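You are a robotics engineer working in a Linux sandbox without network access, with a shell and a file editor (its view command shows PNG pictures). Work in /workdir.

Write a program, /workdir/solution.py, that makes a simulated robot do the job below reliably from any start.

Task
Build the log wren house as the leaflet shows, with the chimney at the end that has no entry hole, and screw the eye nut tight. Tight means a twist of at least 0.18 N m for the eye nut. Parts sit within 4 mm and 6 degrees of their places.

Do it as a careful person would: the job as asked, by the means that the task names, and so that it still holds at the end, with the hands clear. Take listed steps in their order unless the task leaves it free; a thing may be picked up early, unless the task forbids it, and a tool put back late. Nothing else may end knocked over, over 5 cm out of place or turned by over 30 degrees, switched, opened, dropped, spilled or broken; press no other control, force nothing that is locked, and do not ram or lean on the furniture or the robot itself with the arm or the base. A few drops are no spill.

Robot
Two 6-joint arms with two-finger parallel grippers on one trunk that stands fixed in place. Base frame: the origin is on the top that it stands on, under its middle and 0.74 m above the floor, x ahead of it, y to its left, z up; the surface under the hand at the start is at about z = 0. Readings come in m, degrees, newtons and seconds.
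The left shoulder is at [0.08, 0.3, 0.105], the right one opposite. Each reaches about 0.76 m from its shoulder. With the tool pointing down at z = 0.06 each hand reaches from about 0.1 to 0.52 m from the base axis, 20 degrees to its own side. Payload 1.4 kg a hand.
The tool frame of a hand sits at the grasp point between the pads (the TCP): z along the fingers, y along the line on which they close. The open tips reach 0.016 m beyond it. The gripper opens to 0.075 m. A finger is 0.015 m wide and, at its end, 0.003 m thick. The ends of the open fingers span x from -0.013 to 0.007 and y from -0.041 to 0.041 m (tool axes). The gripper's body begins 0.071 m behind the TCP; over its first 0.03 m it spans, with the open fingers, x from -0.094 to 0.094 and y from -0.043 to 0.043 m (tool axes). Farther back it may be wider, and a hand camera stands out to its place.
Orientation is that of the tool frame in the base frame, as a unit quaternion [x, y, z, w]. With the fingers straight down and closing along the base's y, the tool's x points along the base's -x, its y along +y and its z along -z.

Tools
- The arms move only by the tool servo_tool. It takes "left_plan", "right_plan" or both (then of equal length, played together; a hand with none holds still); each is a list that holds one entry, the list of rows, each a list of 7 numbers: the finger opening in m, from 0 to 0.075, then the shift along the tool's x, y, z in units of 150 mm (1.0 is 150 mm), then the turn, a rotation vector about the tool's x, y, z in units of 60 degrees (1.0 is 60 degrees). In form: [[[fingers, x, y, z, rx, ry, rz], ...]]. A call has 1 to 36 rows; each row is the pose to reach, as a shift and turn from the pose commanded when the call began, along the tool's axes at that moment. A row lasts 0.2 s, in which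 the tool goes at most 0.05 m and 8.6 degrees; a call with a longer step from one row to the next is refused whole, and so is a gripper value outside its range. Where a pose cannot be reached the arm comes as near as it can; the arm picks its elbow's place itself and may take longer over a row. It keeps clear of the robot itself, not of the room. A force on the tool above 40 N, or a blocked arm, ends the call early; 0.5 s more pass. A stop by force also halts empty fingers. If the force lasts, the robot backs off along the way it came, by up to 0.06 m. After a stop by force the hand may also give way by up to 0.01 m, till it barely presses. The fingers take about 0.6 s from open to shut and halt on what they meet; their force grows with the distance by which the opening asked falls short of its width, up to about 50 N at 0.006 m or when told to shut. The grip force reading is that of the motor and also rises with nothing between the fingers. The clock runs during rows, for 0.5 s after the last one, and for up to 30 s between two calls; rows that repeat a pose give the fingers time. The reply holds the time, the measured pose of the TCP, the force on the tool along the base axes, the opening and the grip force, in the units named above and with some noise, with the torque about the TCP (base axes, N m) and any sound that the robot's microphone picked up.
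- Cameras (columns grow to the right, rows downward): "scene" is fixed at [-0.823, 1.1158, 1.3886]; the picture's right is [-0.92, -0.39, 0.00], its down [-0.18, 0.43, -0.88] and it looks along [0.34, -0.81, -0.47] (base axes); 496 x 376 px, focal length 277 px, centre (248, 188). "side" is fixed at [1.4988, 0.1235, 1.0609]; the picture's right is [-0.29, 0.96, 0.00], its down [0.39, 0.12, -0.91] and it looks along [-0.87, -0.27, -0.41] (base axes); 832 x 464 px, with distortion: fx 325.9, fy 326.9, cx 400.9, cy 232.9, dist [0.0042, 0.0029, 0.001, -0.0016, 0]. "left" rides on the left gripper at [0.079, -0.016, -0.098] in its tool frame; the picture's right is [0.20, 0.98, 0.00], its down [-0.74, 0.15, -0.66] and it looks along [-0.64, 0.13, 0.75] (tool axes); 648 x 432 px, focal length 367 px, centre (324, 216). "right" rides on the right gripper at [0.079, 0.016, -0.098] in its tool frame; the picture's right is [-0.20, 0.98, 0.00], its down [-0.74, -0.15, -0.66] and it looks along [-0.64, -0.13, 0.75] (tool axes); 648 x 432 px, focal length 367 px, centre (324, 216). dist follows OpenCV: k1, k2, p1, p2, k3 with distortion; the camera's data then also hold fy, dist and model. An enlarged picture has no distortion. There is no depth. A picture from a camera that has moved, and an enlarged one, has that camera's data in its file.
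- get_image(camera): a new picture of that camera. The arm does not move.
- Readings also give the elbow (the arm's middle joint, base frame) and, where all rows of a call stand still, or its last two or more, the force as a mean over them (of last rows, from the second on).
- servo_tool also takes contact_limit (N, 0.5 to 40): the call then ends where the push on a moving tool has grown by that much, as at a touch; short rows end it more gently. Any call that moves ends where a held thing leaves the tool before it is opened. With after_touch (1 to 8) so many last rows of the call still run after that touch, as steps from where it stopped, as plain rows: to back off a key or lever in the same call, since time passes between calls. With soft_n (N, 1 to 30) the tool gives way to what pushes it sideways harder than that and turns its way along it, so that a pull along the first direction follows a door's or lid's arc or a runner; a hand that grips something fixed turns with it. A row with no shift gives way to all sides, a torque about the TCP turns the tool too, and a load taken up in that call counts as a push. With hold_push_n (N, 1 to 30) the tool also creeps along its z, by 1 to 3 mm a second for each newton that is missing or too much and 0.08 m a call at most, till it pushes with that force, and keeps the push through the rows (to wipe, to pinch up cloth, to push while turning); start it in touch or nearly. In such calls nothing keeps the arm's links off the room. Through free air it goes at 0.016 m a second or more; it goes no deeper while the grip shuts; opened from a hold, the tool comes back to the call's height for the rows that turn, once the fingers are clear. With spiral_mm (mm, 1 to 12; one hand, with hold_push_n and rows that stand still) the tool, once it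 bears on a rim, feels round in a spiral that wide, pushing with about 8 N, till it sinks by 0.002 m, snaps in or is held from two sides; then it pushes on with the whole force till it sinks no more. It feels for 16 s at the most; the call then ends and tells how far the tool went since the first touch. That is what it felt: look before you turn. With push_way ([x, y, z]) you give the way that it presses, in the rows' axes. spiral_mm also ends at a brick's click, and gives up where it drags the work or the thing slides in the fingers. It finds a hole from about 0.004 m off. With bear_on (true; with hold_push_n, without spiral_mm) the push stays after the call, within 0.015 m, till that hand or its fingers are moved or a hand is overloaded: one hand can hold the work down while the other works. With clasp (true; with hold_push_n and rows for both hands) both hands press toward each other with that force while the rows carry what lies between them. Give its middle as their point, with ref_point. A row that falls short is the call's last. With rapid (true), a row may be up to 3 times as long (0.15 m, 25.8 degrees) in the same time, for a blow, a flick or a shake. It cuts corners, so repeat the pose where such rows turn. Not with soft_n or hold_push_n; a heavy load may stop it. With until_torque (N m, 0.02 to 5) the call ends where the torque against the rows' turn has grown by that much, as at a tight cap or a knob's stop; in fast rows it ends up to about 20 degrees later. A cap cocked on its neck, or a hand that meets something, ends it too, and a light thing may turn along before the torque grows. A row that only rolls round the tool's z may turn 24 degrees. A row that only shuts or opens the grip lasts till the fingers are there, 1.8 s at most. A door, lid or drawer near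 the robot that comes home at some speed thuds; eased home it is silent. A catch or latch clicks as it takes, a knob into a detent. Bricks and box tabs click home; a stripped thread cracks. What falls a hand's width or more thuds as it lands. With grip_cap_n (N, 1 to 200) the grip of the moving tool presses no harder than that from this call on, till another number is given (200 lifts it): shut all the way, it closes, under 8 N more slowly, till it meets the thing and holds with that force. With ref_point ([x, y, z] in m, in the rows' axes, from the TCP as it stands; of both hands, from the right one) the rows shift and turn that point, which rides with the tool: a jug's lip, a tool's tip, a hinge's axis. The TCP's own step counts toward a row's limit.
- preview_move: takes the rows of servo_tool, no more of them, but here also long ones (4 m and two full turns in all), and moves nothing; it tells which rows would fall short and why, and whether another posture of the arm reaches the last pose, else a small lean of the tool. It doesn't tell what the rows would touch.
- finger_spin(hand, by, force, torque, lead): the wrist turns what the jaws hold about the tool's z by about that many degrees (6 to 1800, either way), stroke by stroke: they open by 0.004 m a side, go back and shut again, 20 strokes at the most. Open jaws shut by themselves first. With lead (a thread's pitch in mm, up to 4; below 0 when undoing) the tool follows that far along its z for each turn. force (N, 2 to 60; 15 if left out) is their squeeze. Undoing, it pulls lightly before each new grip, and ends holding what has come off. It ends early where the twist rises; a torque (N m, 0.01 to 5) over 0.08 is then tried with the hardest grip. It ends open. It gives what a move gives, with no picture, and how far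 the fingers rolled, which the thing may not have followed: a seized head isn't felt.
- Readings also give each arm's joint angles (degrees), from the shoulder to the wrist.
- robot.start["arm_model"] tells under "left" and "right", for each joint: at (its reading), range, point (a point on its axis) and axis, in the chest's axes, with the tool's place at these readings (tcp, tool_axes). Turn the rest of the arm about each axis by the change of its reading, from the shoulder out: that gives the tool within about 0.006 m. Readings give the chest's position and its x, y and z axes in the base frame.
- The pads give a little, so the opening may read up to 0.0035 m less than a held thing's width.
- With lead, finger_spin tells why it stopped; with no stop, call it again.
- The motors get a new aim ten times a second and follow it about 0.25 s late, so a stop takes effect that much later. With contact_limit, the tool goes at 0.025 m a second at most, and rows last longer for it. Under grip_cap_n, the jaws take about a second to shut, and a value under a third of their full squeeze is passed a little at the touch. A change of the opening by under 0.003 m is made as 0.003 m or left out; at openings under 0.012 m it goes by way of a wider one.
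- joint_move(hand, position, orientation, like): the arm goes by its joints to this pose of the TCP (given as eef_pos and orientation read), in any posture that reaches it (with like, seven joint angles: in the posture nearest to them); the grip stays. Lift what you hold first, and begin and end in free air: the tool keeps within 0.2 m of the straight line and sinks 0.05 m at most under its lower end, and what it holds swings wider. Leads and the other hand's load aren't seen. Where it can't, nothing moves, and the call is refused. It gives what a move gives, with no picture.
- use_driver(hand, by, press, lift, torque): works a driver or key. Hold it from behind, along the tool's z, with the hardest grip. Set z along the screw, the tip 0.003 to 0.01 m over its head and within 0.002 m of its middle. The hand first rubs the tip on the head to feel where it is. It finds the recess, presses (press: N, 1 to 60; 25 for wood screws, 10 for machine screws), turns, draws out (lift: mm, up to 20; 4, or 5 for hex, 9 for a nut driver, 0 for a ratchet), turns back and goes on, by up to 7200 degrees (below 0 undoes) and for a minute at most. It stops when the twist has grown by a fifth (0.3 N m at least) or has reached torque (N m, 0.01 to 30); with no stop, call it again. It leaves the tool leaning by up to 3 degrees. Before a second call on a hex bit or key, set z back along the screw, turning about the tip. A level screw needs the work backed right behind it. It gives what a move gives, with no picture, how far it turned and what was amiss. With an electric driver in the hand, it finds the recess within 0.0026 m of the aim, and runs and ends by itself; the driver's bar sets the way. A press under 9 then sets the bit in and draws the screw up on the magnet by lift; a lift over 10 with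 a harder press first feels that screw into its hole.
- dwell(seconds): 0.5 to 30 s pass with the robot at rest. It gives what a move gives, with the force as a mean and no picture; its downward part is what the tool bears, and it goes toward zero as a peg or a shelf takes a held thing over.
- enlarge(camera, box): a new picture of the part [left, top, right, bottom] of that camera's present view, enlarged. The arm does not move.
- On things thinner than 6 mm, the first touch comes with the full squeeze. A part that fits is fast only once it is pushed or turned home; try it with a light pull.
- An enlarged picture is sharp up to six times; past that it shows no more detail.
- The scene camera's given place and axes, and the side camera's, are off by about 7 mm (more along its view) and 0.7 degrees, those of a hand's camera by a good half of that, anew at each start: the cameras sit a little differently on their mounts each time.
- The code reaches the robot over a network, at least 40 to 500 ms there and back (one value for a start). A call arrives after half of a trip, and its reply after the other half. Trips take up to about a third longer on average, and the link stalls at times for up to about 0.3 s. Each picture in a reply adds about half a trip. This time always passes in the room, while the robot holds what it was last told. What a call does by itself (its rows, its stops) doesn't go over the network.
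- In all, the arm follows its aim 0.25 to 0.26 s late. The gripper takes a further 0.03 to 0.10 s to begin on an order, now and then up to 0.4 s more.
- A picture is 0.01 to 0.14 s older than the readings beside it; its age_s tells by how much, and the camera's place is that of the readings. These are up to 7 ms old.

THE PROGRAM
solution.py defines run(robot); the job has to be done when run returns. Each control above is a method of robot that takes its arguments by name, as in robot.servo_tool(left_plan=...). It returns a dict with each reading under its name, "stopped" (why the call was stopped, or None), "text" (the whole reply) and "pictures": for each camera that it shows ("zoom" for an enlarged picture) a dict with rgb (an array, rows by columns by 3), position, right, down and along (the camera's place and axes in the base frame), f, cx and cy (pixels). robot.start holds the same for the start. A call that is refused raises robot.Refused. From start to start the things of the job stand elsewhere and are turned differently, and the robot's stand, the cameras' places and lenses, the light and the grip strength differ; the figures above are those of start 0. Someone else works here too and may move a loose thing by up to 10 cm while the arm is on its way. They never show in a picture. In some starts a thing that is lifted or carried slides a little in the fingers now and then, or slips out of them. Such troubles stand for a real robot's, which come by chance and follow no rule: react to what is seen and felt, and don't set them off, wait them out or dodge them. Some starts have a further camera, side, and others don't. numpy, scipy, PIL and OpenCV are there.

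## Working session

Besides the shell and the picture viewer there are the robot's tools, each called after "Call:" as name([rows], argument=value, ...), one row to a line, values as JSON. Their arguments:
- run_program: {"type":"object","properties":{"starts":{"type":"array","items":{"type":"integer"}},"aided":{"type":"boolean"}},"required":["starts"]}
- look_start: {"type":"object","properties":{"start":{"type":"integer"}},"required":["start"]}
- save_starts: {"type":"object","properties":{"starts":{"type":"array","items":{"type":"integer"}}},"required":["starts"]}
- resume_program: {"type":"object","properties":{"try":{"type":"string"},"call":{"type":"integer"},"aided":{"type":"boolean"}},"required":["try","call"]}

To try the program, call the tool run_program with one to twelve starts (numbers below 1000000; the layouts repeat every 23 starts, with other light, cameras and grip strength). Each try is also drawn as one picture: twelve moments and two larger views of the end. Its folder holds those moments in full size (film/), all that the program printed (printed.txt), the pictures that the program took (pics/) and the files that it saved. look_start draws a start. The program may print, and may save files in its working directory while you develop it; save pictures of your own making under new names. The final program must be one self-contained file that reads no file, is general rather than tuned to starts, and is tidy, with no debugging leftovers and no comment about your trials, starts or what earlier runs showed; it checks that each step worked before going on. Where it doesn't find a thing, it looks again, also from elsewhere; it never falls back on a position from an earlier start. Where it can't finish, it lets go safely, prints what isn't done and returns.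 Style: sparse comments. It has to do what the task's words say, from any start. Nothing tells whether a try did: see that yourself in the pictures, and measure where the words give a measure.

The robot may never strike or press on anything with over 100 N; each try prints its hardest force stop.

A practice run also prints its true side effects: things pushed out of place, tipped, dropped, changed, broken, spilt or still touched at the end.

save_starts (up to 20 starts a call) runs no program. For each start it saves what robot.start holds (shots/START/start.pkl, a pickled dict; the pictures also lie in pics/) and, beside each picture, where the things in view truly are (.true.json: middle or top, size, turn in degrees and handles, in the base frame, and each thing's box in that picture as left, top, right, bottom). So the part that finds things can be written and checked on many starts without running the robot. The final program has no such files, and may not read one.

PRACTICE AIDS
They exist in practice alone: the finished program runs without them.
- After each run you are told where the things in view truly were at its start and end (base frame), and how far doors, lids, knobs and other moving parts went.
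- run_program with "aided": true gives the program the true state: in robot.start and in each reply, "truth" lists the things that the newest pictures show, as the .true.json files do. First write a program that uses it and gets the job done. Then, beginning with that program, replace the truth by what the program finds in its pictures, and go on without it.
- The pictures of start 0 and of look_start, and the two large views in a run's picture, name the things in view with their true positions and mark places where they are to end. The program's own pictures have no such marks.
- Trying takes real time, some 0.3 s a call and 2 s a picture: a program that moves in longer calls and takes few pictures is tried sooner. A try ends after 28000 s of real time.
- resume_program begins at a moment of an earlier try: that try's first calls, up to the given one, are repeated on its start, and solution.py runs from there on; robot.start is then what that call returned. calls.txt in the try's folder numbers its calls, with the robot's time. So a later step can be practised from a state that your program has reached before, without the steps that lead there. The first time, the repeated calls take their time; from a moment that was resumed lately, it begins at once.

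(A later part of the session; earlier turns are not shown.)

```bash
cd /workdir; cat src/d_detect.py src/e_motion.py
```

```text
# ---------------------------------------------------------------- finding parts by colour and outline

COLOUR = dict(base="wood", log="wood", ridge="wood", plain="red", entry="red", roof="green", nut="brass",
              chimney="stone", leaflet="paper")
# Roll and pitch (degrees) with which each kind can lie on the table; the usual one first.
RESTS = dict(log=[(0, 0)], plain=[(0, 0), (90, 0)], entry=[(0, 0), (90, 0)], roof=[(0, 0), (161, 0)],
             ridge=[(0, 0), (90, 0), (180, -4.5)], chimney=[(0, 0), (90, 0)], nut=[(103, 0), (0, 0)], leaflet=[(0, 0)])
TWINS = dict(log=[EX * math.pi / 2], ridge=[EZ * math.pi])


def ramp(x, low, high):
    return np.clip((x - low) / (high - low), 0, 1)


def chroma(rgb):
    """Redness, yellowness and brightness as logarithms."""
    mix = np.array([[1, 0, 0.3], [-1, 1, 0.5], [0, -1, 0.2]], np.float32)
    return np.log(cv2.GaussianBlur(rgb.astype(np.float32), (0, 0), 0.9) + 3) @ mix


def ground(view, pixels, height=0.0):
    """Where the sight lines of pixels meet a level plane."""
    C = view.camera()[0]
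    rays = np.insert((pixels - view.centre) / view.f, 2, 1, axis=-1) @ C[:3, :3].T
    return C[:3, 3] + rays * ((C[2, 3] - height) / np.maximum(-rays[..., 2], 0.05))[..., None]


class Table:
    """The table's colour in each camera, and its extent."""

    def __init__(self, views):
        self.low, self.high = np.array([-0.06, -0.4]), np.array([0.78, 0.4])
        self.colours = {side: self.colour([v for v in views if v.side == side]) for side in (1, -1)}

    def uncovered(self, view, bodies, stride=4):
        """The pixels in which only the table and unknown things should show."""
        size = view.size // stride
        points = ground(view, (np.mgrid[:size[0], :size[1]].T.reshape(-1, 2) + 0.5) * stride - 0.5)
        free = ((points[:, :2] > self.low) & (points[:, :2] < self.high)).all(1)
        free[free] = ~Blockers(view, bodies).hide(points[free])
        free = cv2.resize(free.reshape(size[::-1]).astype(np.float32), tuple(view.size.tolist()))
        return (cv2.erode(free, np.ones((5, 5))) > 0.7) & (view.rgb.max(2) > 14)

    def colour(self, views):
        samples = np.concatenate([chroma(v.rgb)[self.uncovered(v, []) & (np.abs(v.rgb[..., 0] - 168.0) < 78)][::7]
                                  for v in views])
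        hue = samples[:, 0] - 0.55 * samples[:, 1]
        counts, bins = np.histogram(hue[samples[:, 1] > np.percentile(samples[:, 1], 20)], 100, (-0.5, 0.5))
        mode = bins[np.convolve(counts, np.hanning(9), "same").argmax()]
        return np.median(samples[np.abs(hue - mode) < 0.04], axis=0)

    def find_sides(self, views):
        """Its sides are where the brightness falls most on the way out."""
        ys = np.arange(0.36, 0.56, 0.002)
        for side, bound in ((1, self.high), (-1, self.low)):
            points, falls = np.stack(np.meshgrid(np.arange(0.15, 0.75, 0.01), side * ys, 0.0), -1)[:, :, 0], 0
            for view in views:
                uv = view.project(view.camera()[0], points)[0]
                seen = view.within(uv)
                seen[seen] = ~Blockers(view, []).hide(points[seen])
                bright = np.log(view.sample(uv)[..., 1] + 3.0)
                falls += (np.clip(bright[:-3] - bright[3:], -0.4, 0.4) * (seen[:-3] & seen[3:])).sum(1)
            bound[1] = side * (ys[falls.argmax()] - 2 * MM)

    def sides(self, y):
        """Distance to the nearer side."""
        return np.minimum(y - self.low[1], self.high[1] - y)

    def shows(self, view, bodies, colour):
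        """From 1 where the colour shows on the table to -1 where another does; 0 where the table is hidden."""
        like = likeness(view.rgb, self.colours[view.side], colour)
        return ((2 * like - 1) * self.uncovered(view, bodies)).astype(np.float32)


def likeness(rgb, table, colour):
    """How much each pixel has a part's colour, from 0 to 1."""
    red, yellow, bright = np.moveaxis(chroma(rgb) - table, 2, 0)
    hue = red - 0.55 * yellow
    if colour == "wood":
        return ramp(hue, 0.035, 0.105) * ramp(cv2.dilate(hue, np.ones((5, 5))), 0.55, 0.4)
    if colour == "red":
        return ramp(hue, 0.28, 0.42)
    if colour == "green":
        return ramp(red, -0.22, -0.36) * ramp(hue, -0.1, -0.2) * ramp(rgb[..., 0] * 1.0, 235, 215)
    if colour == "brass":
        return cv2.dilate(ramp(yellow - 1.5 * hue, 0.3, 0.55) * ramp(hue, 0.03, -0.03) * ramp(yellow, 0.1, 0.25), np.ones((3, 3)))
    if colour == "paper":
        return ramp(yellow, -0.13, -0.23)
    around = cv2.medianBlur(((bright + 3) * 50).clip(0, 255).astype(np.uint8), 121) / 50 - 3
    return ramp(around - bright - 2.5 * yellow, 0.4, 0.7) * ramp(yellow, 0, -0.08) * ramp(np.abs(hue), 0.16, 0.08)


def resting(kind, roll, pitch):
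    """The pose in which a part lies with its middle over the origin."""
    shape, T = SHAPES[kind], turn(EY * pitch * DEG) @ turn(EX * roll * DEG)
    return shift(*-put(T, shape.middle)[:2], -put(T, shape.corners)[:, 2].min()) @ T


class Clues:
    """Where some views show a colour that no known body accounts for."""

    def __init__(self, views, table, bodies, colour):
        self.views, self.maps = views, [table.shows(v, bodies, colour) for v in views]

    def explain(self, body):
        for view, field in zip(self.views, self.maps):
            C = view.camera()[0]
            for piece in body.shape.pieces:
                uv = view.project(C, put(body.pose, piece))[0]
                if uv.min() > -5e3:
                    outline = cv2.convexHull(uv.round().astype(np.int32))
                    cv2.fillConvexPoly(field, outline, 0.0)
                    cv2.polylines(field, [outline], True, 0.0, 4)

    def weigh(self, shape, poses):
        """Evidence for each pose: the colour on the shape, less that just round it."""
        points, total = put(poses, shape.probes).astype(np.float32), np.zeros(len(poses))
        for view, field in zip(self.views, self.maps):
            uv = view.project(view.camera()[0].astype(np.float32), points)[0].astype(np.float32)
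            on, off = np.split(cv2.remap(field, uv, None, cv2.INTER_LINEAR), 2, axis=1)
            total += on.mean(1) - 0.7 * np.maximum(off, 0).mean(1)
        return total

    def climb(self, shape, poses, freedom, sizes, random, keep=40):
        """Improves the best of the poses by random shifts and turns in the given freedoms."""
        for size in sizes:
            poses = poses[np.argsort(-self.weigh(shape, poses))[:keep]]
            steps = random.normal(size=(len(poses), 12, 6)) * freedom * size * MM
            steps[:, 0] = 0
            R = Rotation.from_rotvec(steps[..., 3:].reshape(-1, 3) / shape.radius).as_matrix().reshape(-1, 12, 3, 3)
            middle = put(poses, shape.middle)[:, None]
            tries = frame(R, middle + steps[..., :3] - (R @ middle[..., None])[..., 0]) @ poses[:, None]
            best = self.weigh(shape, tries.reshape(-1, 4, 4)).reshape(-1, 12).argmax(1)
            poses, keep = tries[np.arange(len(poses)), best], max(6, int(keep * 0.7))
        evidence = self.weigh(shape, poses)
        return poses[evidence.argmax()], evidence.max()

    def guess(self, kind, rest, random, count=1200):
        """The likeliest pose of a part that lies in the given way, and the evidence for it."""
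        shape, lying = SHAPES["board" if kind == "roof" else kind], resting(kind, *rest)
        inner = put(lying, np.split(shape.probes, 2)[0])
        spots = [ground(v, np.argwhere(cv2.erode(field, np.ones((3, 3))) > 0.4)[::3, ::-1], inner[:, 2].mean())
                 for v, field in zip(self.views, self.maps)]
        spots = np.concatenate(spots)
        if not len(spots):
            return lying, 0.0
        cells = np.unique((spots[:, :2] / (6 * MM)).round(), axis=0) * 6 * MM
        at, anchors = random.choice(cells, count), 0.7 * random.choice(inner, count) * (1, 1, 0)
        poses = flat(*at.T, random.uniform(-1, 1, count) * (0.3 if kind == "leaflet" else math.pi)) @ frame(t=-anchors) @ lying
        size = min(1.0, shape.radius / 0.06)
        return self.climb(shape, poses, (1, 1, 0, 0, 0, 1), np.array([10, 8, 6, 4, 3, 2, 1.2]) * size, random)
# ---------------------------------------------------------------- moving

OPEN = 0.075
ROOM = 18 * MM


class Setback(Exception):
    """A step went otherwise than planned."""


class Arm:
    def __init__(self, side, reply):
        self.side, self.name, self.model = side, "left" if side > 0 else "right", ArmModel(side)
        self.held, self.width = None, OPEN
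        self.slack, self.way, self.droop = np.zeros((3, 6))
        self.dead = np.array([0, 0.11, 0.07, 0.36, 0.48, 0.44]) * DEG
        self.read(reply)
        self.aim = self.goal = self.at = self.q

    def read(self, reply):
        """Joins the rounded joint and tool readings into finer joint angles."""
        angles, position, quat, self.opening, self.torque = (np.array(reply[f"{self.name}_{key}"]) for key in (
            "joint angles", "eef_pos", "orientation", "grip_width", "ft_torque"))
        q = (np.delete(angles, 2) - (0, 0, 0, 0, 90, 0)) * DEG * (-self.side, 1, 1, 1, self.side, -self.side)
        T, points, axes = forward(self.side, q)
        A = np.r_[np.eye(6) / (0.03 * DEG), cross(axes, T[:3, 3] - points).T / (0.05 * MM), axes.T / (0.035 * DEG)]
        b = np.r_[np.zeros(6), (position - T[:3, 3]) / (0.05 * MM),
                  rotvec(Rotation.from_quat(quat).as_matrix() @ T[:3, :3].T) / (0.035 * DEG)]
        self.q = q + np.linalg.lstsq(A, b, rcond=None)[0]

    def chain(self, q=None):
        q = self.q if q is None else q
        return self.model.chain(q, self.model.error(q) + self.slack)

    def pose(self, q=None):
        return self.chain(q)[0]

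    def joints(self, T):
        return self.model.joints(T) - self.slack

    def balls(self, q, opening, load=None):
        """Centres and radii of the balls that cover the load, the hand and the arm."""
        T, points, axes = self.chain(q)
        hand = hand_balls(opening)
        if load is not None:
            hand = np.r_[np.insert(load, 3, 0, axis=1), hand]
        centres, radii = arm_balls(self.side, T, points, axes)
        return np.concatenate([put(T, hand[:, :3]), centres], -2), np.r_[hand[:, 3], radii + 3 * MM]

    def load(self):
        return None if self.held is None else put(self.held.pose, self.held.shape.balls)

    def aims(self, goals):
        """Commands that lead the joints by their friction."""
        out = []
        for self.goal in goals:
            moved = np.abs(self.goal - self.at) > 0.1 * DEG
            self.way = np.where(moved, np.sign(self.goal - self.at), self.way)
            self.at = np.where(moved, self.goal, self.at)
            out.append(self.goal + self.dead * self.way + self.droop)
        return np.array(out)

    def learn(self, gain=0.3):
        """In free air, what is left of a move tells of the load, and of where the wrist has stuck."""
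        wrist = np.arange(6) > 2
        miss = np.clip(self.goal - self.q, -0.6 * DEG, 0.6 * DEG)
        self.droop = 0.85 * self.droop + gain * miss * np.where(wrist, np.abs(self.way), 1)
        self.at, self.way = np.where(wrist, self.q, self.at), np.where(wrist, 0, self.way)


def apart(centres, radii, others, sizes):
    """Least gap between each set of balls and another set."""
    squares = (centres ** 2).sum(-1)[..., None] + (others ** 2).sum(-1) - 2 * centres @ others.T
    return (np.sqrt(np.maximum(squares, 0)) - sizes).min(-1) - radii


def paced(side, path, step, swing=7 * DEG):
    """Rows along a fine joint path, starting and ending gently."""
    T = forward(side, path)[0]
    cosine = (np.einsum("nij,nij->n", T[1:, :3, :3], T[:-1, :3, :3]) - 1) / 2
    cost = np.maximum(norm(np.diff(T[:, :3, 3], axis=0)) / step, np.arccos(np.clip(cosine, -1, 1)) / swing)
    s = np.r_[0, np.cumsum(cost + 1e-9)]
    for n in itertools.count(1):
        speed = np.minimum(np.minimum(np.arange(n), np.arange(n)[::-1]) * 0.35 + 0.4, 1)
        if speed.sum() >= s[-1]:
            at = np.cumsum(speed) / speed.sum() * s[-1]
            return np.column_stack([np.interp(at, s, column) for column in path.T])


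def between(a, b):
    return np.linspace(a, b, int(np.abs((b - a) * (3, 3, 3, 2, 1.5, 1)).max() / (4.5 * DEG)) + 3)


class Rig:
    """Both arms, and what is known to stand round them."""

    def __init__(self, robot):
        self.robot, self.bodies, self.fixtures = robot, [], [Body("stand", np.eye(4))]
        self.arms = {side: Arm(side, robot.start) for side in (1, -1)}
        self.random = np.random.default_rng(0)

    def call(self, name, **arguments):
        reply = getattr(self.robot, name)(**arguments)
        note("call", name, arguments, reply)
        if "left_eef_pos" in reply:
            for arm in self.arms.values():
                arm.read(reply)
        return reply

    def standing(self):
        return [b for b in self.bodies if b.holder is None]

    def room(self, arm, Q, opening, load=None, skip=(), alone=False):
        """Least clearance of an arm and its load at each of the joint readings Q."""
        centres, radii = arm.balls(Q, opening, load)
        d = centres[..., 2] - radii
        low, high = centres.min((0, 1)) - 0.1, centres.max((0, 1)) + 0.1
        for body in self.standing() + self.fixtures:
            pose = body.pose
            middle = put(pose, body.shape.middle)
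            if body not in skip and norm(middle - np.clip(middle, low, high)) < body.shape.radius:
                d = np.minimum(d, body.shape.distance(put(inv(pose), centres), radii + 2 * ROOM) - radii)
        column = np.array([(0.06, 0.3 * arm.side, z) for z in (0.04, 0.1)])
        d[:, :-3] = np.minimum(d[:, :-3], apart(centres[:, :-3], radii[:-3], column, 0.06))
        d = np.minimum(d.min(1), fold_gap(arm.side, *forward(arm.side, Q)[:2]))
        if not alone:
            other = self.arms[-arm.side]
            others, sizes = other.balls(other.q, other.opening, other.load())
            some = (np.arange(len(sizes)) % 3 == 0) | (sizes > 0.012)
            others, sizes = others[some], sizes[some] + 3 * MM
            near = (apart(centres[:, ::4].reshape(1, -1, 3), 0, others, sizes).reshape(len(d), -1).min(1) < 0.13)
            if near.any():
                d[near] = np.minimum(d[near], apart(centres[near], radii, others, sizes).min(1))
        return d

    def play(self, arm, goals, width=None, hold=0, **options):
        """Runs rows of joint goals; an early stop is a setback."""
        aims = arm.aims([*goals, *[goals[-1]] * hold])
        arm.width = arm.width if width is None else width
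        while len(aims):
            steps = inv(forward(arm.side, arm.aim)[0]) @ forward(arm.side, aims[:36])[0]
            turns = Rotation.from_matrix(steps[:, :3, :3]).as_rotvec()
            count = np.argmax(np.r_[norm(turns) > 168 * DEG, True])
            rows = np.c_[np.full(len(steps), arm.width), steps[:, :3, 3] / 0.15, turns / (60 * DEG)][:count]
            reply = self.call("servo_tool", **{arm.name + "_plan": [rows.tolist()]}, **options)
            short = "out of reach" in reply["text"] and np.abs(arm.q - aims[count - 1]).max() > 2 * DEG
            if reply["stopped"] or short:
                arm.aim = arm.goal = arm.at = arm.q
                arm.way = np.zeros(6)
                raise Setback(reply["stopped"] or "the arm fell short")
            arm.aim, aims = aims[count - 1], aims[count:]

    def grip(self, arm, width, **options):
        self.play(arm, [arm.goal], width, **options)

    def sync(self, arm):
        """Makes the commanded pose known again; the hand must be in free air."""
        T, q = forward(arm.side, arm.aim)[0], arm.aim / DEG
        like = np.insert(q * (-arm.side, 1, 1, 1, arm.side, -arm.side) + (0, 0, 0, 0, 90, 0), 2, 0)
        try:
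            self.call("joint_move", hand=arm.name, position=T[:3, 3].tolist(), like=like.tolist(),
                      orientation=Rotation.from_matrix(T[:3, :3]).as_quat().tolist())
        except self.robot.Refused:
            pass

    def track(self, arm, poses, step, start=None):
        """Rows that carry the tool straight from pose to pose."""
        rows, here = [], arm.pose(arm.goal if start is None else start)
        for T in poses:
            path = arm.joints(np.array([blend(here, T, t) for t in np.linspace(0, 1, 9)]))
            if leeway(arm.side, path).min() < -8 * DEG:
                raise Setback("a straight move is out of reach")
            rows += list(paced(arm.side, path, step))
            here = T
        return rows

    def line(self, arm, *poses, step=20 * MM, **options):
        self.play(arm, self.track(arm, poses, step), **options)

    def withdraw(self, arm, distance):
        """Backs a hand off, upward if it can."""
        for way in (EZ, unit(EZ - arm.pose()[:3, 2]), -arm.pose()[:3, 2]):
            T = shift(distance * way) @ arm.pose()
            if leeway(arm.side, arm.joints(T)) > 0:
                return self.line(arm, T, step=10 * MM, hold=1)

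    def escape(self, arm, q, opening):
        """Short steps from a tight spot toward the open."""
        way, load = [q], arm.load()
        room = self.room(arm, q[None], opening, load)[0]
        while room < 2 * ROOM and len(way) < 7:
            steps = self.random.normal(size=(80, 6)) * (1.5, 2, 3, 4, 4, 6) * DEG
            ends, middles = (self.room(arm, way[-1] + t * steps, opening, load) for t in (1, 0.5))
            ends[(middles < room - MM) | (leeway(arm.side, way[-1] + steps) < DEG)] = -1
            if ends.max() < room + MM:
                break
            room = ends.max()
            way.append(way[-1] + steps[ends.argmax()])
        return way

    def route(self, arm, goal, opening, wanted):
        """Corners of a short clear way in joint space, or None."""
        start, load, weight = arm.goal, arm.load(), np.array([3, 3, 3, 1.5, 1.5, 0.7])
        ends = np.array([start, goal])
        tips, tight = arm.pose(ends)[:, :3, 3], self.room(arm, ends, opening, load)

        def clear(Q):
            away = norm(arm.pose(Q)[:, None, :3, 3] - tips)
            need = np.minimum((tight - 0.25 * np.abs(tight) - MM + 0.15 * away).min(1), wanted)
            return self.room(arm, Q, opening, load) >= need

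        def passes(a, b):
            Q = between(a, b)
            return clear(Q[2::5]).all() and clear(Q).all()

        def straighten(way):
            far = next(k for k in range(len(way) - 1, 0, -1) if k == 1 or passes(way[0], way[k]))
            return [way[0], *(straighten(way[far:]) if far < len(way) - 1 else way[-1:])]

        if passes(start, goal):
            return [start, goal]
        low, high = joint_limits(arm.side)
        trees = [[[q], self.escape(arm, q, opening)] for q in ends]
        for spread in (3, 6, 10, 15, 22, 30, 40, 55):
            vias = start + self.random.random((90, 1)) * (goal - start)
            vias += self.random.normal(size=vias.shape) * spread * DEG * (0.7, 0.8, 1, 1.2, 1, 1)
            vias = np.clip(vias, np.maximum(low, (-9, -9, 24 * DEG, -9, -9, -9)) + 3 * DEG, high - 3 * DEG)
            vias = vias[clear(vias)]
            for via in vias[np.argsort(norm((vias - start) * weight) + norm((vias - goal) * weight))[:10]]:
                joined = []
                for tree in trees:
                    nearest = tree[1:2] + sorted(tree[:1] + tree[2:], key=lambda way: norm((way[-1] - via) * weight))[:2]
                    way = next((way for way in nearest if passes(way[-1], via)), None)
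                    if way is not None:
                        tree.append(way + [via])
                        joined.append(way)
                if len(joined) == 2:
                    return straighten(joined[0] + [via] + joined[1][::-1])
        return None

    def travel(self, arm, goal, width=None):
        """Goes through free air to these joint readings, and there opens the fingers if they have room."""
        corners = self.route(arm, goal, arm.opening, ROOM) or self.route(arm, goal, arm.opening, 0.5 * ROOM)
        if corners is None:
            raise Setback("no clear way")
        self.sync(arm)
        arm.slack = np.zeros(6)
        self.play(arm, [q for a, b in zip(corners, corners[1:]) for q in paced(arm.side, between(a, b), 40 * MM)], hold=2)
        arm.learn(0.1)
        if width not in (None, arm.width) and self.room(arm, arm.q[None], width)[0] > 5 * MM:
            self.grip(arm, width)
```

```bash
cd /workdir; cat src/f_look.py src/f_survey.py
```

```text
# ---------------------------------------------------------------- looking

class Eyes(Rig):
    def stances(self, slack=0.1):
        stances = {side: Stance(arm.model, arm.q, arm.opening, slack) for side, arm in self.arms.items()}
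        for side, arm in self.arms.items():
            stances[side].slack.x = arm.slack
        return stances

    def shoot(self, arm, stances, points=None):
        """A picture by a hand's camera, enlarged round the points if any are given."""
        if points is not None:
            whole = View(None, arm.side, stances)
            uv = np.clip(whole.project(whole.camera()[0], points)[0], 0, whole.size)
            half = np.clip((np.ptp(uv, axis=0) / whole.size).max() * 0.58 + 0.02, 0.1, 0.5) * whole.size
            middle = np.clip((uv.max(0) + uv.min(0)) / 2, half, whole.size - half)
            if half[0] < 0.42 * whole.size[0]:
                corners = np.r_[middle - half, middle + half].round().astype(int).tolist()
                return View(self.call("enlarge", camera=arm.name, box=corners)["pictures"]["zoom"], arm.side, stances)
        return View(self.call("get_image", camera=arm.name)["pictures"][arm.name], arm.side, stances)

    def visible(self, arm, q, points, skip):
        stances = self.stances()
        stances[arm.side] = Stance(arm.model, q, OPEN)
        view = View(None, arm.side, stances)
        seen = view.within(view.project(view.camera()[0], points)[0], 8)
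        return (seen & ~Blockers(view, [b for b in self.bodies if b not in skip]).hide(points)).mean()

    def face(self, arm, points, reach, rise, skip=(), keep=False):
        """Brings an empty hand's camera to where it sees the points, from the given distances and elevations."""
        middle, count = points.mean(0), 4000
        az, roll = self.random.uniform(0, 2 * math.pi, (2, count))
        el, d = self.random.uniform(*rise, count) * DEG, self.random.uniform(*reach, count)
        R = about(2, az) @ about(1, math.pi / 2 + el) @ about(2, roll)
        Q = arm.model.joints(frame(R @ about(0, -11 * DEG), middle - d[:, None] * R[..., 2]) @ inv(arm.model.eye()))
        cost = 0.05 * norm((Q - arm.q) * (2, 2, 2, 1, 1, 0.5)) + 0.2 * d / reach[1]
        order = np.flatnonzero(leeway(arm.side, Q) > 4 * DEG)
        order = order[np.argsort(cost[order])[:200]]
        order = order[self.room(arm, Q[order], OPEN) > 1.5 * ROOM][:30] if len(order) else order
        choices = [(self.visible(arm, Q[i], points, skip), cost[i], Q[i]) for i in order]
        if keep and norm(put(arm.pose(), arm.model.eye()[:3, 3]) - middle) < 1.15 * reach[1]:
            choices.append((self.visible(arm, arm.q, points, skip), 0.12, None))
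        for share, _, q in sorted(choices, key=lambda c: c[1] - c[0])[:4]:
            try:
                if share > 0.25:
                    if q is not None:
                        self.travel(arm, q, OPEN)
                    return True
            except Setback as trouble:
                if str(trouble) != "no clear way":
                    raise
        return False

    def measure(self, views, loose, marks=(), reaches=(3.0, 1.2), learn=True):
        """Fits the loose bodies to the views; with landmarks, the arms' own errors as well."""
        shown, stances = [*loose, *marks], views[0].stances
        arms = [self.arms[side] for side in {v.side for v in views}] if marks else []
        free = [b.var for b in shown] + [stances[arm.side].slack for arm in arms] + [arm.model.var for arm in arms if learn]
        edges = fit(views, shown, free, [b for b in self.bodies if b not in shown], reaches)
        scores = {b: agreement(edges, b) for b in shown}
        note("measure", self, views, loose, marks, scores)
        for arm in arms if learn else ():
            arm.slack = stances[arm.side].slack.x
            arm.model.var.commit()
        return scores
# ---------------------------------------------------------------- getting to know the table

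OUTLOOKS = np.array([(-23, 11, 79, 75, -36, -101), (-20, -13, 98, 83, -28, -80), (-13, -30, 123, 64, -43, -102),
                     (-61, -29, 117, 53, 18, 112), (-5, 14, 75, 68, 26, 101), (26, 13, 86, 42, -49, -109),
                     (-7, -24, 102, 79, -6, -77), (22, -18, 103, 81, -22, -101)]) * DEG
KIT = ["leaflet"] + ["roof"] * 2 + ["plain"] * 2 + ["ridge"] + ["log"] * 12 + ["chimney", "nut"]


class Survey(Eyes):
    def __init__(self, robot):
        super().__init__(robot)
        self.built, self.missing, self.lead = [], [], None

    def adjust(self, views, bodies, reaches):
        """Fits the bodies and both arms' errors to many views at once."""
        fingers = [Finger(side, sign) for side in self.arms for sign in (1, -1)]
        free = [a.model.var for a in self.arms.values()] + [v.stances[v.side].slack for v in views]
        edges = fit(views, bodies + fingers, free + [b.var for b in bodies],
                    [b for b in self.bodies if b not in bodies], reaches)
        return {b: support(edges, b) for b in bodies}

    def sight_fingers(self, arm, views):
        """Finds how a camera sits on its hand, from several first guesses."""
        var, fingers, tries = arm.model.var, [Finger(arm.side, 1), Finger(arm.side, -1)], []
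        for offset in [np.zeros(3), *box(7, 7, 10)]:
            var.x = var.mean + np.r_[np.zeros(18), offset * MM, np.zeros(3)]
            tries.append((agreement(fit(views, fingers, [var], reaches=(4, 2, 0.8))), var.x))
            if tries[-1][0] > 0.72:
                break
        var.x = max(tries, key=lambda t: t[0])[1]
        note("log", "fingers", np.array([t[0] for t in tries]), var.x[18:21] * 1e3)

    def sight_base(self, view, spread):
        """Finds the base in one view, and turns that view's joints until it shows where it is believed to be."""
        clues, base = Clues([view], self.table, [], "wood"), self.base
        score, seen, T = 0, None, base.pose
        for attempt in range(24):
            if attempt % 3 == 1:
                poses = base.pose @ flat(*self.random.normal(size=(3, 600)) * [[spread], [spread], [0.04]])
                T = clues.climb(SHAPES["plate"], poses, np.array([1, 1, 0, 0.3, 0.3, 0.6]), (6, 5, 4, 3, 2), self.random, 12)[0]
            elif attempt:
                T = seen.pose @ nudge(self.random.normal(size=6) * np.r_[[6 * MM] * 3, [2 * DEG] * 3])
            guess = Body("base", T)
            guess.loosen(6, 2)
            found = agreement(fit([view], [guess], [guess.var], reaches=(10, 6, 3, 1.5)))
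            if found > score or seen is None:
                score, seen = found, guess
            if score > 0.78:
                break
        note("log", "sight", attempt, score, (seen.pose[:3, 3] - base.pose[:3, 3]) * 1e3, rotvec(seen.pose) / DEG)
        if score < 0.6:
            return False
        wanted, slack = base.pose @ inv(seen.pose) @ view.camera()[0], view.stances[view.side].slack
        for _ in range(4):
            C, links = view.camera()
            step = wanted @ inv(C)
            slack.x = slack.x + np.linalg.solve(links[slack], np.r_[step[:3, 3], rotvec(step)])
        return True

    def calibrate(self, views):
        """Learns both arms' errors from their own fingers and from the base."""
        for arm in self.arms.values():
            self.sight_fingers(arm, [v for v in views if v.side == arm.side][:3])
        self.table = Table(views)
        self.base = Body("base", flat(0.32, 0, 0))
        self.base.loosen([40, 40, 0.01], [0.01, 0.01, 1])
        used = []
        for view in views * 2:
            if view not in used and self.sight_base(view, 0.015 if used else 0.035):
                used.append(view)
                self.adjust(used, [self.base], (5, 2))
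        return len({v.side for v in used}) == 2

    def seeing(self, views, body, most=6):
        """The views that show the body best."""
        points = put(body.pose, np.split(body.shape.probes, 2)[0])

        def worth(view):
            uv, local = view.project(view.camera()[0], points)
            seen = view.within(uv, 4) & ~Blockers(view, []).hide(points)
            return seen.mean() / norm(local).mean()
        return [view for w, view in sorted(((worth(v), v) for v in views), key=lambda p: -p[0])[:most] if w > 0.2]

    def settle(self, views, kind, T, twins):
        """Fits a part near T, and the poses that look much like the result; gives the best with its score."""
        def attempt(pose, reaches):
            body = Body(kind, pose)
            body.slide(5, 2 if kind == "nut" else 0.3)
            return support(fit(views, [body], [body.var], self.bodies, reaches), body), body

        shape, views = SHAPES[kind], self.seeing(views, Body(kind, T))
        tries = [attempt(T, (5, 2.5, 1.2))]
        if shape.radius > 0.05 and tries[0][0] < 0.78:
            tries.append(attempt(slipped(views, tries[0][1], self.bodies, 42 * MM), (2.5, 1.2)))
        T = max(tries, key=lambda t: t[0])[1].pose
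        tries += [attempt(T @ shift(shape.middle) @ turn(twin) @ shift(-shape.middle), (2.5, 1.2)) for twin in twins]
        note("log", "   settle", kind, np.array([t[0] for t in tries]))
        return max(tries, key=lambda t: t[0])

    def seek(self, views, usual=False):
        """Adds what the views show of the missing parts to the known bodies."""
        clues = {}
        for kind in list(self.missing):
            if COLOUR[kind] not in clues:
                clues = {COLOUR[kind]: Clues(views, self.table, self.bodies, COLOUR[kind])}
            traces, tries = clues[COLOUR[kind]], [(0, None)]
            twins = [] if usual and kind == "log" else TWINS.get(kind, [])
            for rest in (RESTS[kind][:1] if usual else RESTS[kind]) * 3:
                T, evidence = traces.guess(kind, rest, self.random)
                note("log", "  guess", kind, rest, evidence, T[:3, 3] * 1e3)
                if evidence > 0.12:
                    tries.append(self.settle(views, kind, T, twins))
                if tries[-1][0] > (0.6 if usual else 0.7):
                    break
            score, body = max(tries, key=lambda t: t[0])
            if score > 0.5:
                self.bodies.append(body)
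                self.missing.remove(kind)
                traces.explain(body)

    def loose(self):
        return [b for b in self.standing() if b.kind in RESTS and b.kind != "leaflet" and b not in self.built]

    def lose(self, body, near=None):
        note("log", "LOST", body.kind, body.pose[:3, 3] * 1e3)
        self.bodies.remove(body)
        self.missing.append(body.kind)
        self.lead = body.pose[:3, 3] if near is None else near

    def review(self, arm):
        """Takes a picture and refits the loose parts in it; those that have gone count as missing."""
        view = self.shoot(arm, self.stances(0.5))
        shown, slack = [b for b in self.loose() if self.seeing([view], b)], view.stances[arm.side].slack
        known = shown + [self.base, self.cleats]
        rest = [b for b in self.bodies if b not in known]
        fit([view], known, [slack], rest, (9, 4))
        for body in shown:
            body.slide(3, 2 if body.kind == "nut" else 0.3)
        edges = fit([view], known, [slack] + [b.var for b in shown], rest, (5, 2.5, 1.2))
        note("measure", self, [view], shown, [], {b: support(edges, b) for b in shown})
        arm.slack = slack.x
        for body in shown:
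            if agreement(edges, body) < 0.3 and sum(e.count for e in edges if e.body is body) > 50:
                self.lose(body)
        return view, {b: support(edges, b) for b in shown}

    def glance(self, points, reach=(0.2, 0.3), rise=(50, 85)):
        """A new view of the points by a free hand, if one can be had."""
        for arm in sorted(self.arms.values(), key=lambda a: -a.side * points[:, 1].mean()):
            if arm.held is None and self.face(arm, points, reach, rise):
                return [self.review(arm)[0]]
        return []

    def search(self, near, least=0):
        """Looks over the table, outward from a point, until no part is missing."""
        spots = np.array(list(itertools.product((0.1, 0.25, 0.42, 0.58), (-0.36, -0.2, 0, 0.2, 0.36), [0.0])))
        patch, views = np.insert(np.r_[circle(0.05, 6), circle(0.1, 12)], 2, 0.02, axis=1), []
        for k, spot in enumerate([near * (1, 1, 0)] * 2 + list(spots[np.argsort(norm(spots - near))])):
            if k >= least and not self.missing:
                break
            views += self.glance(spot + patch)
            if views and self.missing:
                self.seek(views[-3:])

    def holed(self, views, gable):
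        """Evidence for an entry hole in a gable; negative where a plain face shows."""
        body, others = Body("entry", gable.pose), [b for b in self.bodies if b is not gable]
        edges = [Edges(v, body, Blockers(v, [body, *others]), 2 * MM, limit=2000) for v in views]
        drawn = (body.shape.n1 == body.shape.n2).all(1)
        return sum((e.agreement(2.0)[drawn[e.index]] - 0.45).sum() for e in edges if e.count)

    def tell_gables(self, views):
        gables = [b for b in self.bodies if b.kind == "plain"]
        for gable in gables * 3:
            evidence = [self.holed(views, b) for b in gables]
            note("log", "holes", np.array(evidence))
            if abs(evidence[0] - evidence[1]) > 10:
                break
            views = views + self.glance(put(gable.pose, box(20, 26, (20, 40)) * MM), rise=(25, 50))
        entry = gables[np.argmax(evidence)]
        entry.kind, entry.shape = "entry", SHAPES["entry"]

    def outlook(self):
        """Views of the whole table, from high enough to clear whatever stands on it."""
        views = []
        for arm in self.arms.values():
            for q in OUTLOOKS * (arm.side, 1, 1, 1, arm.side, arm.side):
                self.travel(arm, q, OPEN)
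                views.append(self.shoot(arm, self.stances()))
        return views

    def chart(self, views):
        """Calibrates the arms and finds the parts in the views of the outlook."""
        if not self.calibrate([views[k + first] for k in (0, 2, 1, 3) for first in (0, len(OUTLOOKS))]):
            raise Setback("the base was not found")
        self.table.find_sides(views)
        self.cleats = Body("cleats", self.base.pose)
        self.cleats.slide(2)
        self.bodies, self.missing = [self.base, self.cleats], list(KIT)
        self.seek(views, usual=True)
        scores = self.adjust(views, list(self.bodies), (3, 1.2))
        note("log", "adjusted", np.array(list(scores.values())))
        for body in self.loose():
            if scores[body] < 0.62:
                self.lose(body)
        self.seek(views, usual=True)
        for arm in self.arms.values():
            arm.model.var.commit()
        self.cleats.set(self.cleats.pose)

    def survey(self):
        unseen = Body("unseen", np.eye(4))
        self.fixtures.append(unseen)
        views = self.outlook()
        note("views", self, views)
        self.chart(views)
        self.search(self.base.pose[:3, 3])
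        if self.missing:
            raise Setback("not found: " + ", ".join(self.missing))
        self.fixtures.remove(unseen)
        self.fixtures += [Body("easel", b.pose) for b in self.bodies if b.kind == "leaflet"]
        self.tell_gables(views)
```

```bash
cd /workdir; cat src/g_task.py
```

```text
# ---------------------------------------------------------------- handling parts

def pinches(width, points, leans, turns=(0, 180), rolls=(0,), sides=(0,), depth=7, best=0, extra=0):
    """Grasps of a part (mm, degrees) from some of its sides; one that comes in rolled rights the part as it shuts."""
    for point, side, yaw, lean, roll in itertools.product(points, sides, turns, leans, rolls):
        G = flat(0, 0, yaw * DEG) @ frame(DOWN @ about(1, lean * DEG)) @ shift(-MM, 0, (depth - 14) * MM)
        at = shift(np.array(point) * MM) @ turn(EX * side * DEG)
        cost = extra + abs(lean) / 30 + abs(roll) / 5 + abs(point[0] * -math.cos(yaw * DEG) - best) / 30
        opening = min(width * MM + SPARE + abs(roll) * 0.7 * MM, OPEN)
        yield at @ G, at @ turn(EX * roll * DEG) @ G, cost, width * MM, opening


class Hold:
    """How deep a kind of part sits in its place, from how high it is lowered, and its grasps.

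    Only those of the first group serve to fit it; the others are for moving it about."""

    def __init__(self, engage, rise, fitting, *others, twist=(0,)):
        self.engage, self.rise, self.twist = engage * MM, rise * MM, flat(0, 0, np.array(twist) * DEG)
        fitting = list(fitting)
        grasps = zip(*itertools.chain(fitting, *others))
        self.grasps, self.reaches, self.costs, self.widths, self.openings = map(np.array, grasps)
        self.unfit = np.where(np.arange(len(self.costs)) < len(fitting), 0, np.inf)


SPARE, LIFT, COURSE = 16 * MM, 45 * MM, 11.48 * MM
STEEP, WIDE, FOUR = range(-30, 31, 10), range(-42, 43, 7), (0, 90, 180, 270)
LEVEL = [s * lean for s in (1, -1) for lean in range(83, 133, 7)]
GABLE_HOLD = Hold(5.5, 34, pinches(20.5, [(0, 0, 50), (16, 0, 44), (-16, 0, 44)], WIDE, rolls=(0, 8, -8, 16, -16, 24, -24)))
HOLDS = dict(
    log=Hold(5.4, 28, pinches(20.7, [(x, 0, 0) for x in (0, 12, -12, 26, -26)], STEEP, best=12)),
    plain=GABLE_HOLD, entry=GABLE_HOLD,
    roof=Hold(11, 26, pinches(13.5, [(x, 0, 16) for x in (0, 18, -18)], STEEP)),
    ridge=Hold(22, 42, pinches(41.2, [(x, 0, 12) for x in (0, 15, -15, 35, -35, 60, -60)], WIDE),
               pinches(9.7, [(58, 0, 27)], WIDE, FOUR, depth=4, extra=7)),
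    chimney=Hold(12, 28, pinches(24.3, [(0, 0, 22)], WIDE, FOUR)),
    nut=Hold(3, 25, pinches(21, [(0, 0, 4.5)], (-69, -74), (90, 270), depth=4),
             pinches(21, [(0, 0, 4.5)], [69, 76] + LEVEL, (90, 270), depth=4),
             pinches(33, [(0, 0, 26.45)], WIDE[::2], (60, 90, 120, 240, 270, 300), sides=(90, -90), depth=2.5, extra=6),
             twist=(0, -55, -110)))


class Hands(Survey):
    doubt = 0.0

    def park(self, arm):
        self.travel(arm, arm.model.joints(frame(DOWN, (0.27, 0.36 * arm.side, 0.14))))

    def go(self, arm, T, width=None):
        """Travels to a pose; the other arm makes way if it has to."""
        goal = arm.model.joints(T)
        room, alone = (self.room(arm, goal[None], OPEN, arm.load(), alone=alone)[0] for alone in (False, True))
        if room < min(alone, 2 * ROOM):
            self.park(self.arms[-arm.side])
        try:
            self.travel(arm, goal, width)
        except Setback as trouble:
            if str(trouble) != "no clear way":
                raise
            self.park(self.arms[-arm.side])
            self.travel(arm, goal, width)

    def rate(self, arm, body, tools, rise, opening, care=1):
        """Cost of having the tool at these poses and risen from them; infinite where the arm or the room forbids."""
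        Q = arm.model.joints(tools), arm.model.joints(shift(rise) @ tools)
        free = np.minimum(leeway(arm.side, Q[0]), leeway(arm.side, Q[1]))
        cost, i = np.full(len(free), np.inf), np.flatnonzero(free > 1.5 * DEG)
        if len(i):
            room = np.minimum(*[self.room(arm, q[i], opening, skip=[body], alone=True) for q in Q])
            strain = 1.5 * np.exp(-free[i] / (5 * DEG)) + 0.15 * np.abs(Q[0][i, 5]) + 2 * np.maximum(0, 55 * DEG - Q[0][i, 2])
            cost[i] = np.where(room > 0.5 * MM, care * strain + 3 * np.exp(-room / (2.5 * MM)), np.inf)
        return cost

    def taking(self, arm, body, pose, further):
        """Cost of each grasp for taking a part up from a pose, added to its further cost."""
        hold = HOLDS[body.kind]
        cost = further + hold.costs
        for opening in np.unique(hold.openings):
            i = (hold.openings == opening) & np.isfinite(cost)
            cost[i] += self.rate(arm, body, pose @ hold.reaches[i], LIFT * EZ, opening)
        return cost

    def setting(self, arm, body, pose, rise, further, care=1):
        """Cost of each grasp for setting a part down at a pose, added to its further cost."""
        hold = HOLDS[body.kind]
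        cost = further + np.zeros(len(hold.costs))
        for width in np.unique(hold.widths[np.isfinite(cost)]):
            i = (hold.widths == width) & np.isfinite(cost)
            grasps, each = np.unique(hold.grasps[i], axis=0, return_inverse=True)
            cost[i] += self.rate(arm, body, pose @ grasps, rise, min(width + SPARE, OPEN), care)[each.ravel()]
        return cost

    def spots(self, body, count):
        """Poses in which a part can lie on a free patch of the table."""
        x, y, yaw = self.random.uniform((0.12, -0.34, -math.pi), (0.52, 0.34, math.pi), (40 * count, 3)).T
        poses = flat(x, y, yaw) @ resting(body.kind, *RESTS[body.kind][0])
        points = put(poses, body.shape.balls[::2])
        room = self.table.sides(points[..., 1]).min(1)
        for other in self.standing() + self.fixtures:
            if other is not body:
                room = np.minimum(room, other.shape.distance(put(inv(other.pose), points), 0.04).min(1))
        return poses[np.argsort(-np.minimum(room, 0.035), kind="stable")[:count]] if (room > 0.012).sum() > count else poses[room > 0.012]

    def plan(self, parts, aims):
        """The best part, arm and grasp, and where to take it: to its place, or to a spot that is handier."""
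        hold, ends, plans = HOLDS[parts[0].kind], {}, [(np.inf,)]
        for arm in self.arms.values():
            costs = np.array([np.mean([self.setting(arm, parts[0], T, hold.rise * T[:3, 2], hold.unfit, 2)
                                       for T in aim() @ hold.twist], axis=0) for aim in aims])
            ends[arm] = costs.min(0)
            for body in parts:
                cost = self.taking(arm, body, body.pose, ends[arm] + self.random.random(len(hold.costs)) * self.doubt)
                plans.append((cost.min(), body, arm, cost.argmin(), aims[costs[:, cost.argmin()].argmin()]))
        for body in parts if min(p[0] for p in plans) > 9 else ():
            starts = {arm: self.taking(arm, body, body.pose, 0) for arm in ends}
            for spot in self.spots(body, 60) if np.isfinite(list(starts.values())).any() else ():
                later = min(self.taking(arm, body, spot, end).min() for arm, end in ends.items())
                for arm, start in starts.items() if later < np.inf else ():
                    cost = 0.5 * self.setting(arm, body, spot, LIFT * EZ, start) + later + 2
                    plans.append((cost.min(), body, arm, cost.argmin(), spot))
        best = min(plans, key=lambda p: p[0])
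        note("log", "cost", best[0])
        if best[0] == np.inf:
            raise Setback(f"no grasp takes the {parts[0].kind} to its place")
        return best[1:]

    def pick(self, arm, body, k):
        hold, up = HOLDS[body.kind], shift(LIFT * EZ)
        G = hold.reaches[k]
        self.go(arm, up @ body.pose @ G, OPEN)
        before = body.pose
        if self.review(arm)[1].get(body, 0) < 0.45 or gap(before, body.pose)[0] > 9 * MM:
            if body in self.bodies:
                self.lose(body)
            raise Setback("it is not where it was")
        self.grip(arm, hold.openings[k])
        self.line(arm, shift(0, 0, 8 * MM) @ body.pose @ G, step=15 * MM, hold=1)
        arm.learn()
        self.line(arm, body.pose @ G, step=4 * MM, hold=1)
        pose = inv(arm.pose()) @ body.pose @ G @ inv(hold.grasps[k])
        self.grip(arm, 0.0, hold=1)
        note("log", "grip", body.kind, arm.opening * 1e3, (pose - inv(hold.grasps[k]))[:3, 3] * 1e3)
        if abs(arm.opening + MM - hold.widths[k]) > 4 * MM:
            self.grip(arm, hold.openings[k])
            self.lose(body)
            raise Setback("the grip missed")
        body.holder, arm.held = arm.side, body
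        body.set(pose)
        self.line(arm, up @ arm.pose(arm.goal), step=15 * MM, hold=1)
        arm.learn(0.1)
        body.pinch(3, 4)
        self.measure([self.shoot(arm, self.stances())], [body], reaches=(6, 2.5, 1.2))

    def release(self, arm, rise):
        body, pose = arm.held, arm.pose()
        body.holder = arm.held = None
        body.set(pose @ body.pose)
        self.line(arm, pose, width=float(arm.opening) + SPARE, hold=3)
        self.line(arm, shift(rise) @ pose, step=12 * MM, hold=2)
        arm.learn(0.1)

    def set_down(self, arm, spot):
        body = arm.held
        self.go(arm, shift(LIFT * EZ) @ spot @ inv(body.pose))
        self.review(arm)
        self.line(arm, *[shift(0, 0, z * MM) @ spot @ inv(body.pose) for z in (8, -3)], step=8 * MM, hold=1)
        self.release(arm, LIFT * EZ)
        body.set(spot)
        self.review(arm)

    def marks(self):
        """The house so far, each part free to have shifted within its play."""
        for body in self.built:
            body.loosen([0.5, 0.5, 0.15], [0.6 if body.kind in ("plain", "entry") else 0.15, 0.15, 0.3])
        self.base.loosen([0.5, 0.5, 0.01], [0.01, 0.01, 0.2])
        return [self.cleats, self.base, *self.built]

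    def inspect(self, arm, body, touching=False):
        """Where both cameras show a part to be among those of the house, and how sure that is."""
        other, stances = self.arms[-arm.side], self.stances(0.35 if touching else 0.1)
        points = put(body.state(stances)[0], body.shape.balls)
        views = [self.shoot(arm, stances), self.shoot(other, stances, np.r_[points, points - 25 * MM * EZ])]
        score = self.measure(views, [body], self.marks(), (4, 2.2, 1.2), learn=not touching)[body]
        return body.state(stances)[0], score

    def watch(self, arm, body, keep=True):
        """Has the other hand's camera look at a part from the side."""
        points = put(body.state(self.stances())[0], body.shape.balls)
        near = 0.16 + 0.7 * body.shape.radius
        return any(self.face(self.arms[-arm.side], points, (near, near + more), rise, [body], keep)
                   for more, rise in ((0.1, (12, 40)), (0.2, (0, 60))))

    def lower(self, arm, target):
        """Rehearses the way down until it ends right over the place, then presses on; tells if the hand sank."""
        body = arm.held
        engage = HOLDS[body.kind].engage

        def tool(height):
            return target @ shift(*-self.drift, height) @ inv(body.pose)

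        def error():
            return (inv(target) @ arm.pose() @ body.pose)[:3, 3]

        for attempt in range(8):
            self.line(arm, tool(engage + 12 * MM), tool(engage + 2 * MM), step=5 * MM, hold=1)
            miss = error()[:2]
            note("log", "  rehearse", error() * 1e3, rotvec(inv(target) @ arm.pose() @ body.pose) / DEG, (arm.q - arm.goal) / DEG, self.drift * 1e3)
            if np.abs(miss).max() < (0.5 + 0.07 * attempt) * MM:
                break
            self.drift = self.drift + miss * max(0.75 - 0.15 * attempt, 0.4)
        self.line(arm, tool(engage - 10 * MM), step=4 * MM, hold=1)
        note("log", "  peck", error() * 1e3, rotvec(inv(target) @ arm.pose() @ body.pose) / DEG, (arm.q - arm.goal) / DEG)
        if error()[2] > engage - (2.5 if engage < 6 * MM else 5) * MM:
            return False
        if engage > 6 * MM:
            self.line(arm, tool(-5 * MM), step=4 * MM, hold=1)
            note("log", "  down", error() * 1e3)
        return True

    def misfit(self, body, T, target):
        """How far the worst end of a part at T is from its place, with height counted half as much again."""
        ends = np.outer((1, -1), EX) * min(0.055, body.shape.high[0])
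        miss = put(inv(target) @ T, ends) - ends
        note("log", "  misfit", miss.ravel() * 1e3, rotvec(inv(target) @ T) / DEG)
        return max(np.abs(miss * (1, 1, 1.5)).max(), gap(T, target)[1] / DEG * 0.7 * MM)

    def place(self, arm, aim):
        body, target = arm.held, aim()
        rise = HOLDS[body.kind].rise * target[:3, 2]
        self.go(arm, shift(rise) @ target @ inv(body.pose))
        self.drift = np.zeros(2)
        for attempt in range(12):
            if attempt % 4 == 0:
                self.watch(arm, body, keep=not attempt)
            body.pinch(2.5, 3)
            self.inspect(arm, body)
            offset = min(max(attempt - 2, 0) * 0.3, 1.5) * MM * about(2, 2.4 * attempt)[0]
            if self.lower(arm, aim() @ shift(offset)):
                body.pinch(2, 3)
                if self.misfit(body, self.inspect(arm, body, touching=True)[0], aim()) < 3.8 * MM:
                    break
            hover = shift(0.8 * rise) @ aim() @ inv(body.pose)
            self.line(arm, shift(0.8 * rise) @ arm.pose(), hover, step=8 * MM, hold=2)
            arm.learn(0.1)
        else:
            raise Setback("it would not go in")
        self.release(arm, rise)
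        for look in range(3):
            body.set(aim(), 1.5, 1.5)
            T, score = self.inspect(arm, body)
            note("log", "PLACED", body.kind, attempt, score, body.pose[:3, 3] * 1e3)
            if self.misfit(body, T, aim()) < 3.3 * MM and score > 0.4:
                return self.built.append(body)
            self.watch(arm, body, keep=False)
        raise Setback("it does not sit")

    def wall(self, course, sign, flip):
        """Place of a log or gable: by the plan, drawn toward the notches of the logs below."""
        spot = (sign * 0.055, 0, math.pi / 2 + flip) if course % 2 else (0, sign * 0.055, flip)
        T = self.base.pose @ flat(*spot, DIM["sill_z"] * MM + min(course, 6) * COURSE)
        if course == 1:
            return T
        notches = np.array([put(inv(T) @ b.pose, (s * 0.055, 0, 0)) for s in (1, -1)
                            for b in self.built[2 * course - 4:2 * course - 2]])
        a, b = (notches[norm(notches[:, :2] - (s * 0.055, 0)).argmin()] for s in (1, -1))
        return T @ flat(*(0.7 * (a + b)[:2] / 2), 0.7 * (a - b)[1] / 0.11)

    def slope(self, sign, flip):
        """Place of a roof board, on the gables' pegs."""
        pitch = math.atan2(DIM["apex"] - DIM["eave"], DIM["gable_l"])
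        feet = [put(turn(EY * s * pitch), EX * s * DIM["peg_s"] * MM) + EZ * DIM["apex"] * MM for s in (1, -1)]
        gables = sorted(self.built[12:14], key=lambda b: b.pose[0, 3])
        near, far = (max(put(b.pose, feet), key=lambda p: sign * p[1]) for b in gables)
        heading = math.atan2((far - near)[1], (far - near)[0])
        return flat(*((near + far) / 2)[:2], heading, (near + far)[2] / 2) @ turn(-EX * sign * pitch) @ flat(0, 0, flip)

    def crest(self):
        near, far = sorted((put(b.pose, EZ * DIM["apex"] * MM) for b in self.built[12:14]), key=lambda p: p[0])
        heading = math.atan2((far - near)[1], (far - near)[0])
        return flat(*self.base.pose[:2, 3], heading, (near + far)[2] / 2 + (9.1 - DIM["ridge_v"]) * MM)

    def flue(self, quarter):
        return self.built[16].pose @ flat(DIM["stub_x"] * MM, 0, quarter * math.pi / 2, DIM["ridge_h"] * MM)

    def vacancies(self):
        """What the leaflet asks for next: kinds of part, each with a function that gives its place."""
        n, flips = len(self.built), (0, math.pi)
        if n < 14:
            wanted = [("log" if n < 12 else "plain" if s > 0 else "entry", partial(self.wall, n // 2 + 1, s, f))
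                      for s in (1, -1) for f in flips]
        elif n < 16:
            wanted = [("roof", partial(self.slope, s, f)) for s in (1, -1) for f in flips]
        else:
            wanted = [("ridge", self.crest)] if n == 16 else [("chimney", partial(self.flue, k)) for k in range(4)]
        return [(kind, aim) for kind, aim in wanted if all(gap(aim(), b.pose)[0] > 9 * MM for b in self.built[-1:])]

    def advance(self):
        """Takes one more part to its place, or a step nearer to it."""
        if self.missing:
            self.search(self.lead, 1)
        wanted = self.vacancies()
        kind = next((kind for kind, _ in wanted if any(b.kind == kind for b in self.loose())), None)
        if kind is None:
            raise Setback(f"no {wanted[0][0]} is to be found")
        body, arm, k, goal = self.plan([b for b in self.loose() if b.kind == kind], [aim for w, aim in wanted if w == kind])
        note("plan", self, body, arm, k, goal)
        self.pick(arm, body, k)
        if callable(goal):
            self.place(arm, goal)
        else:
            self.set_down(arm, goal)
```

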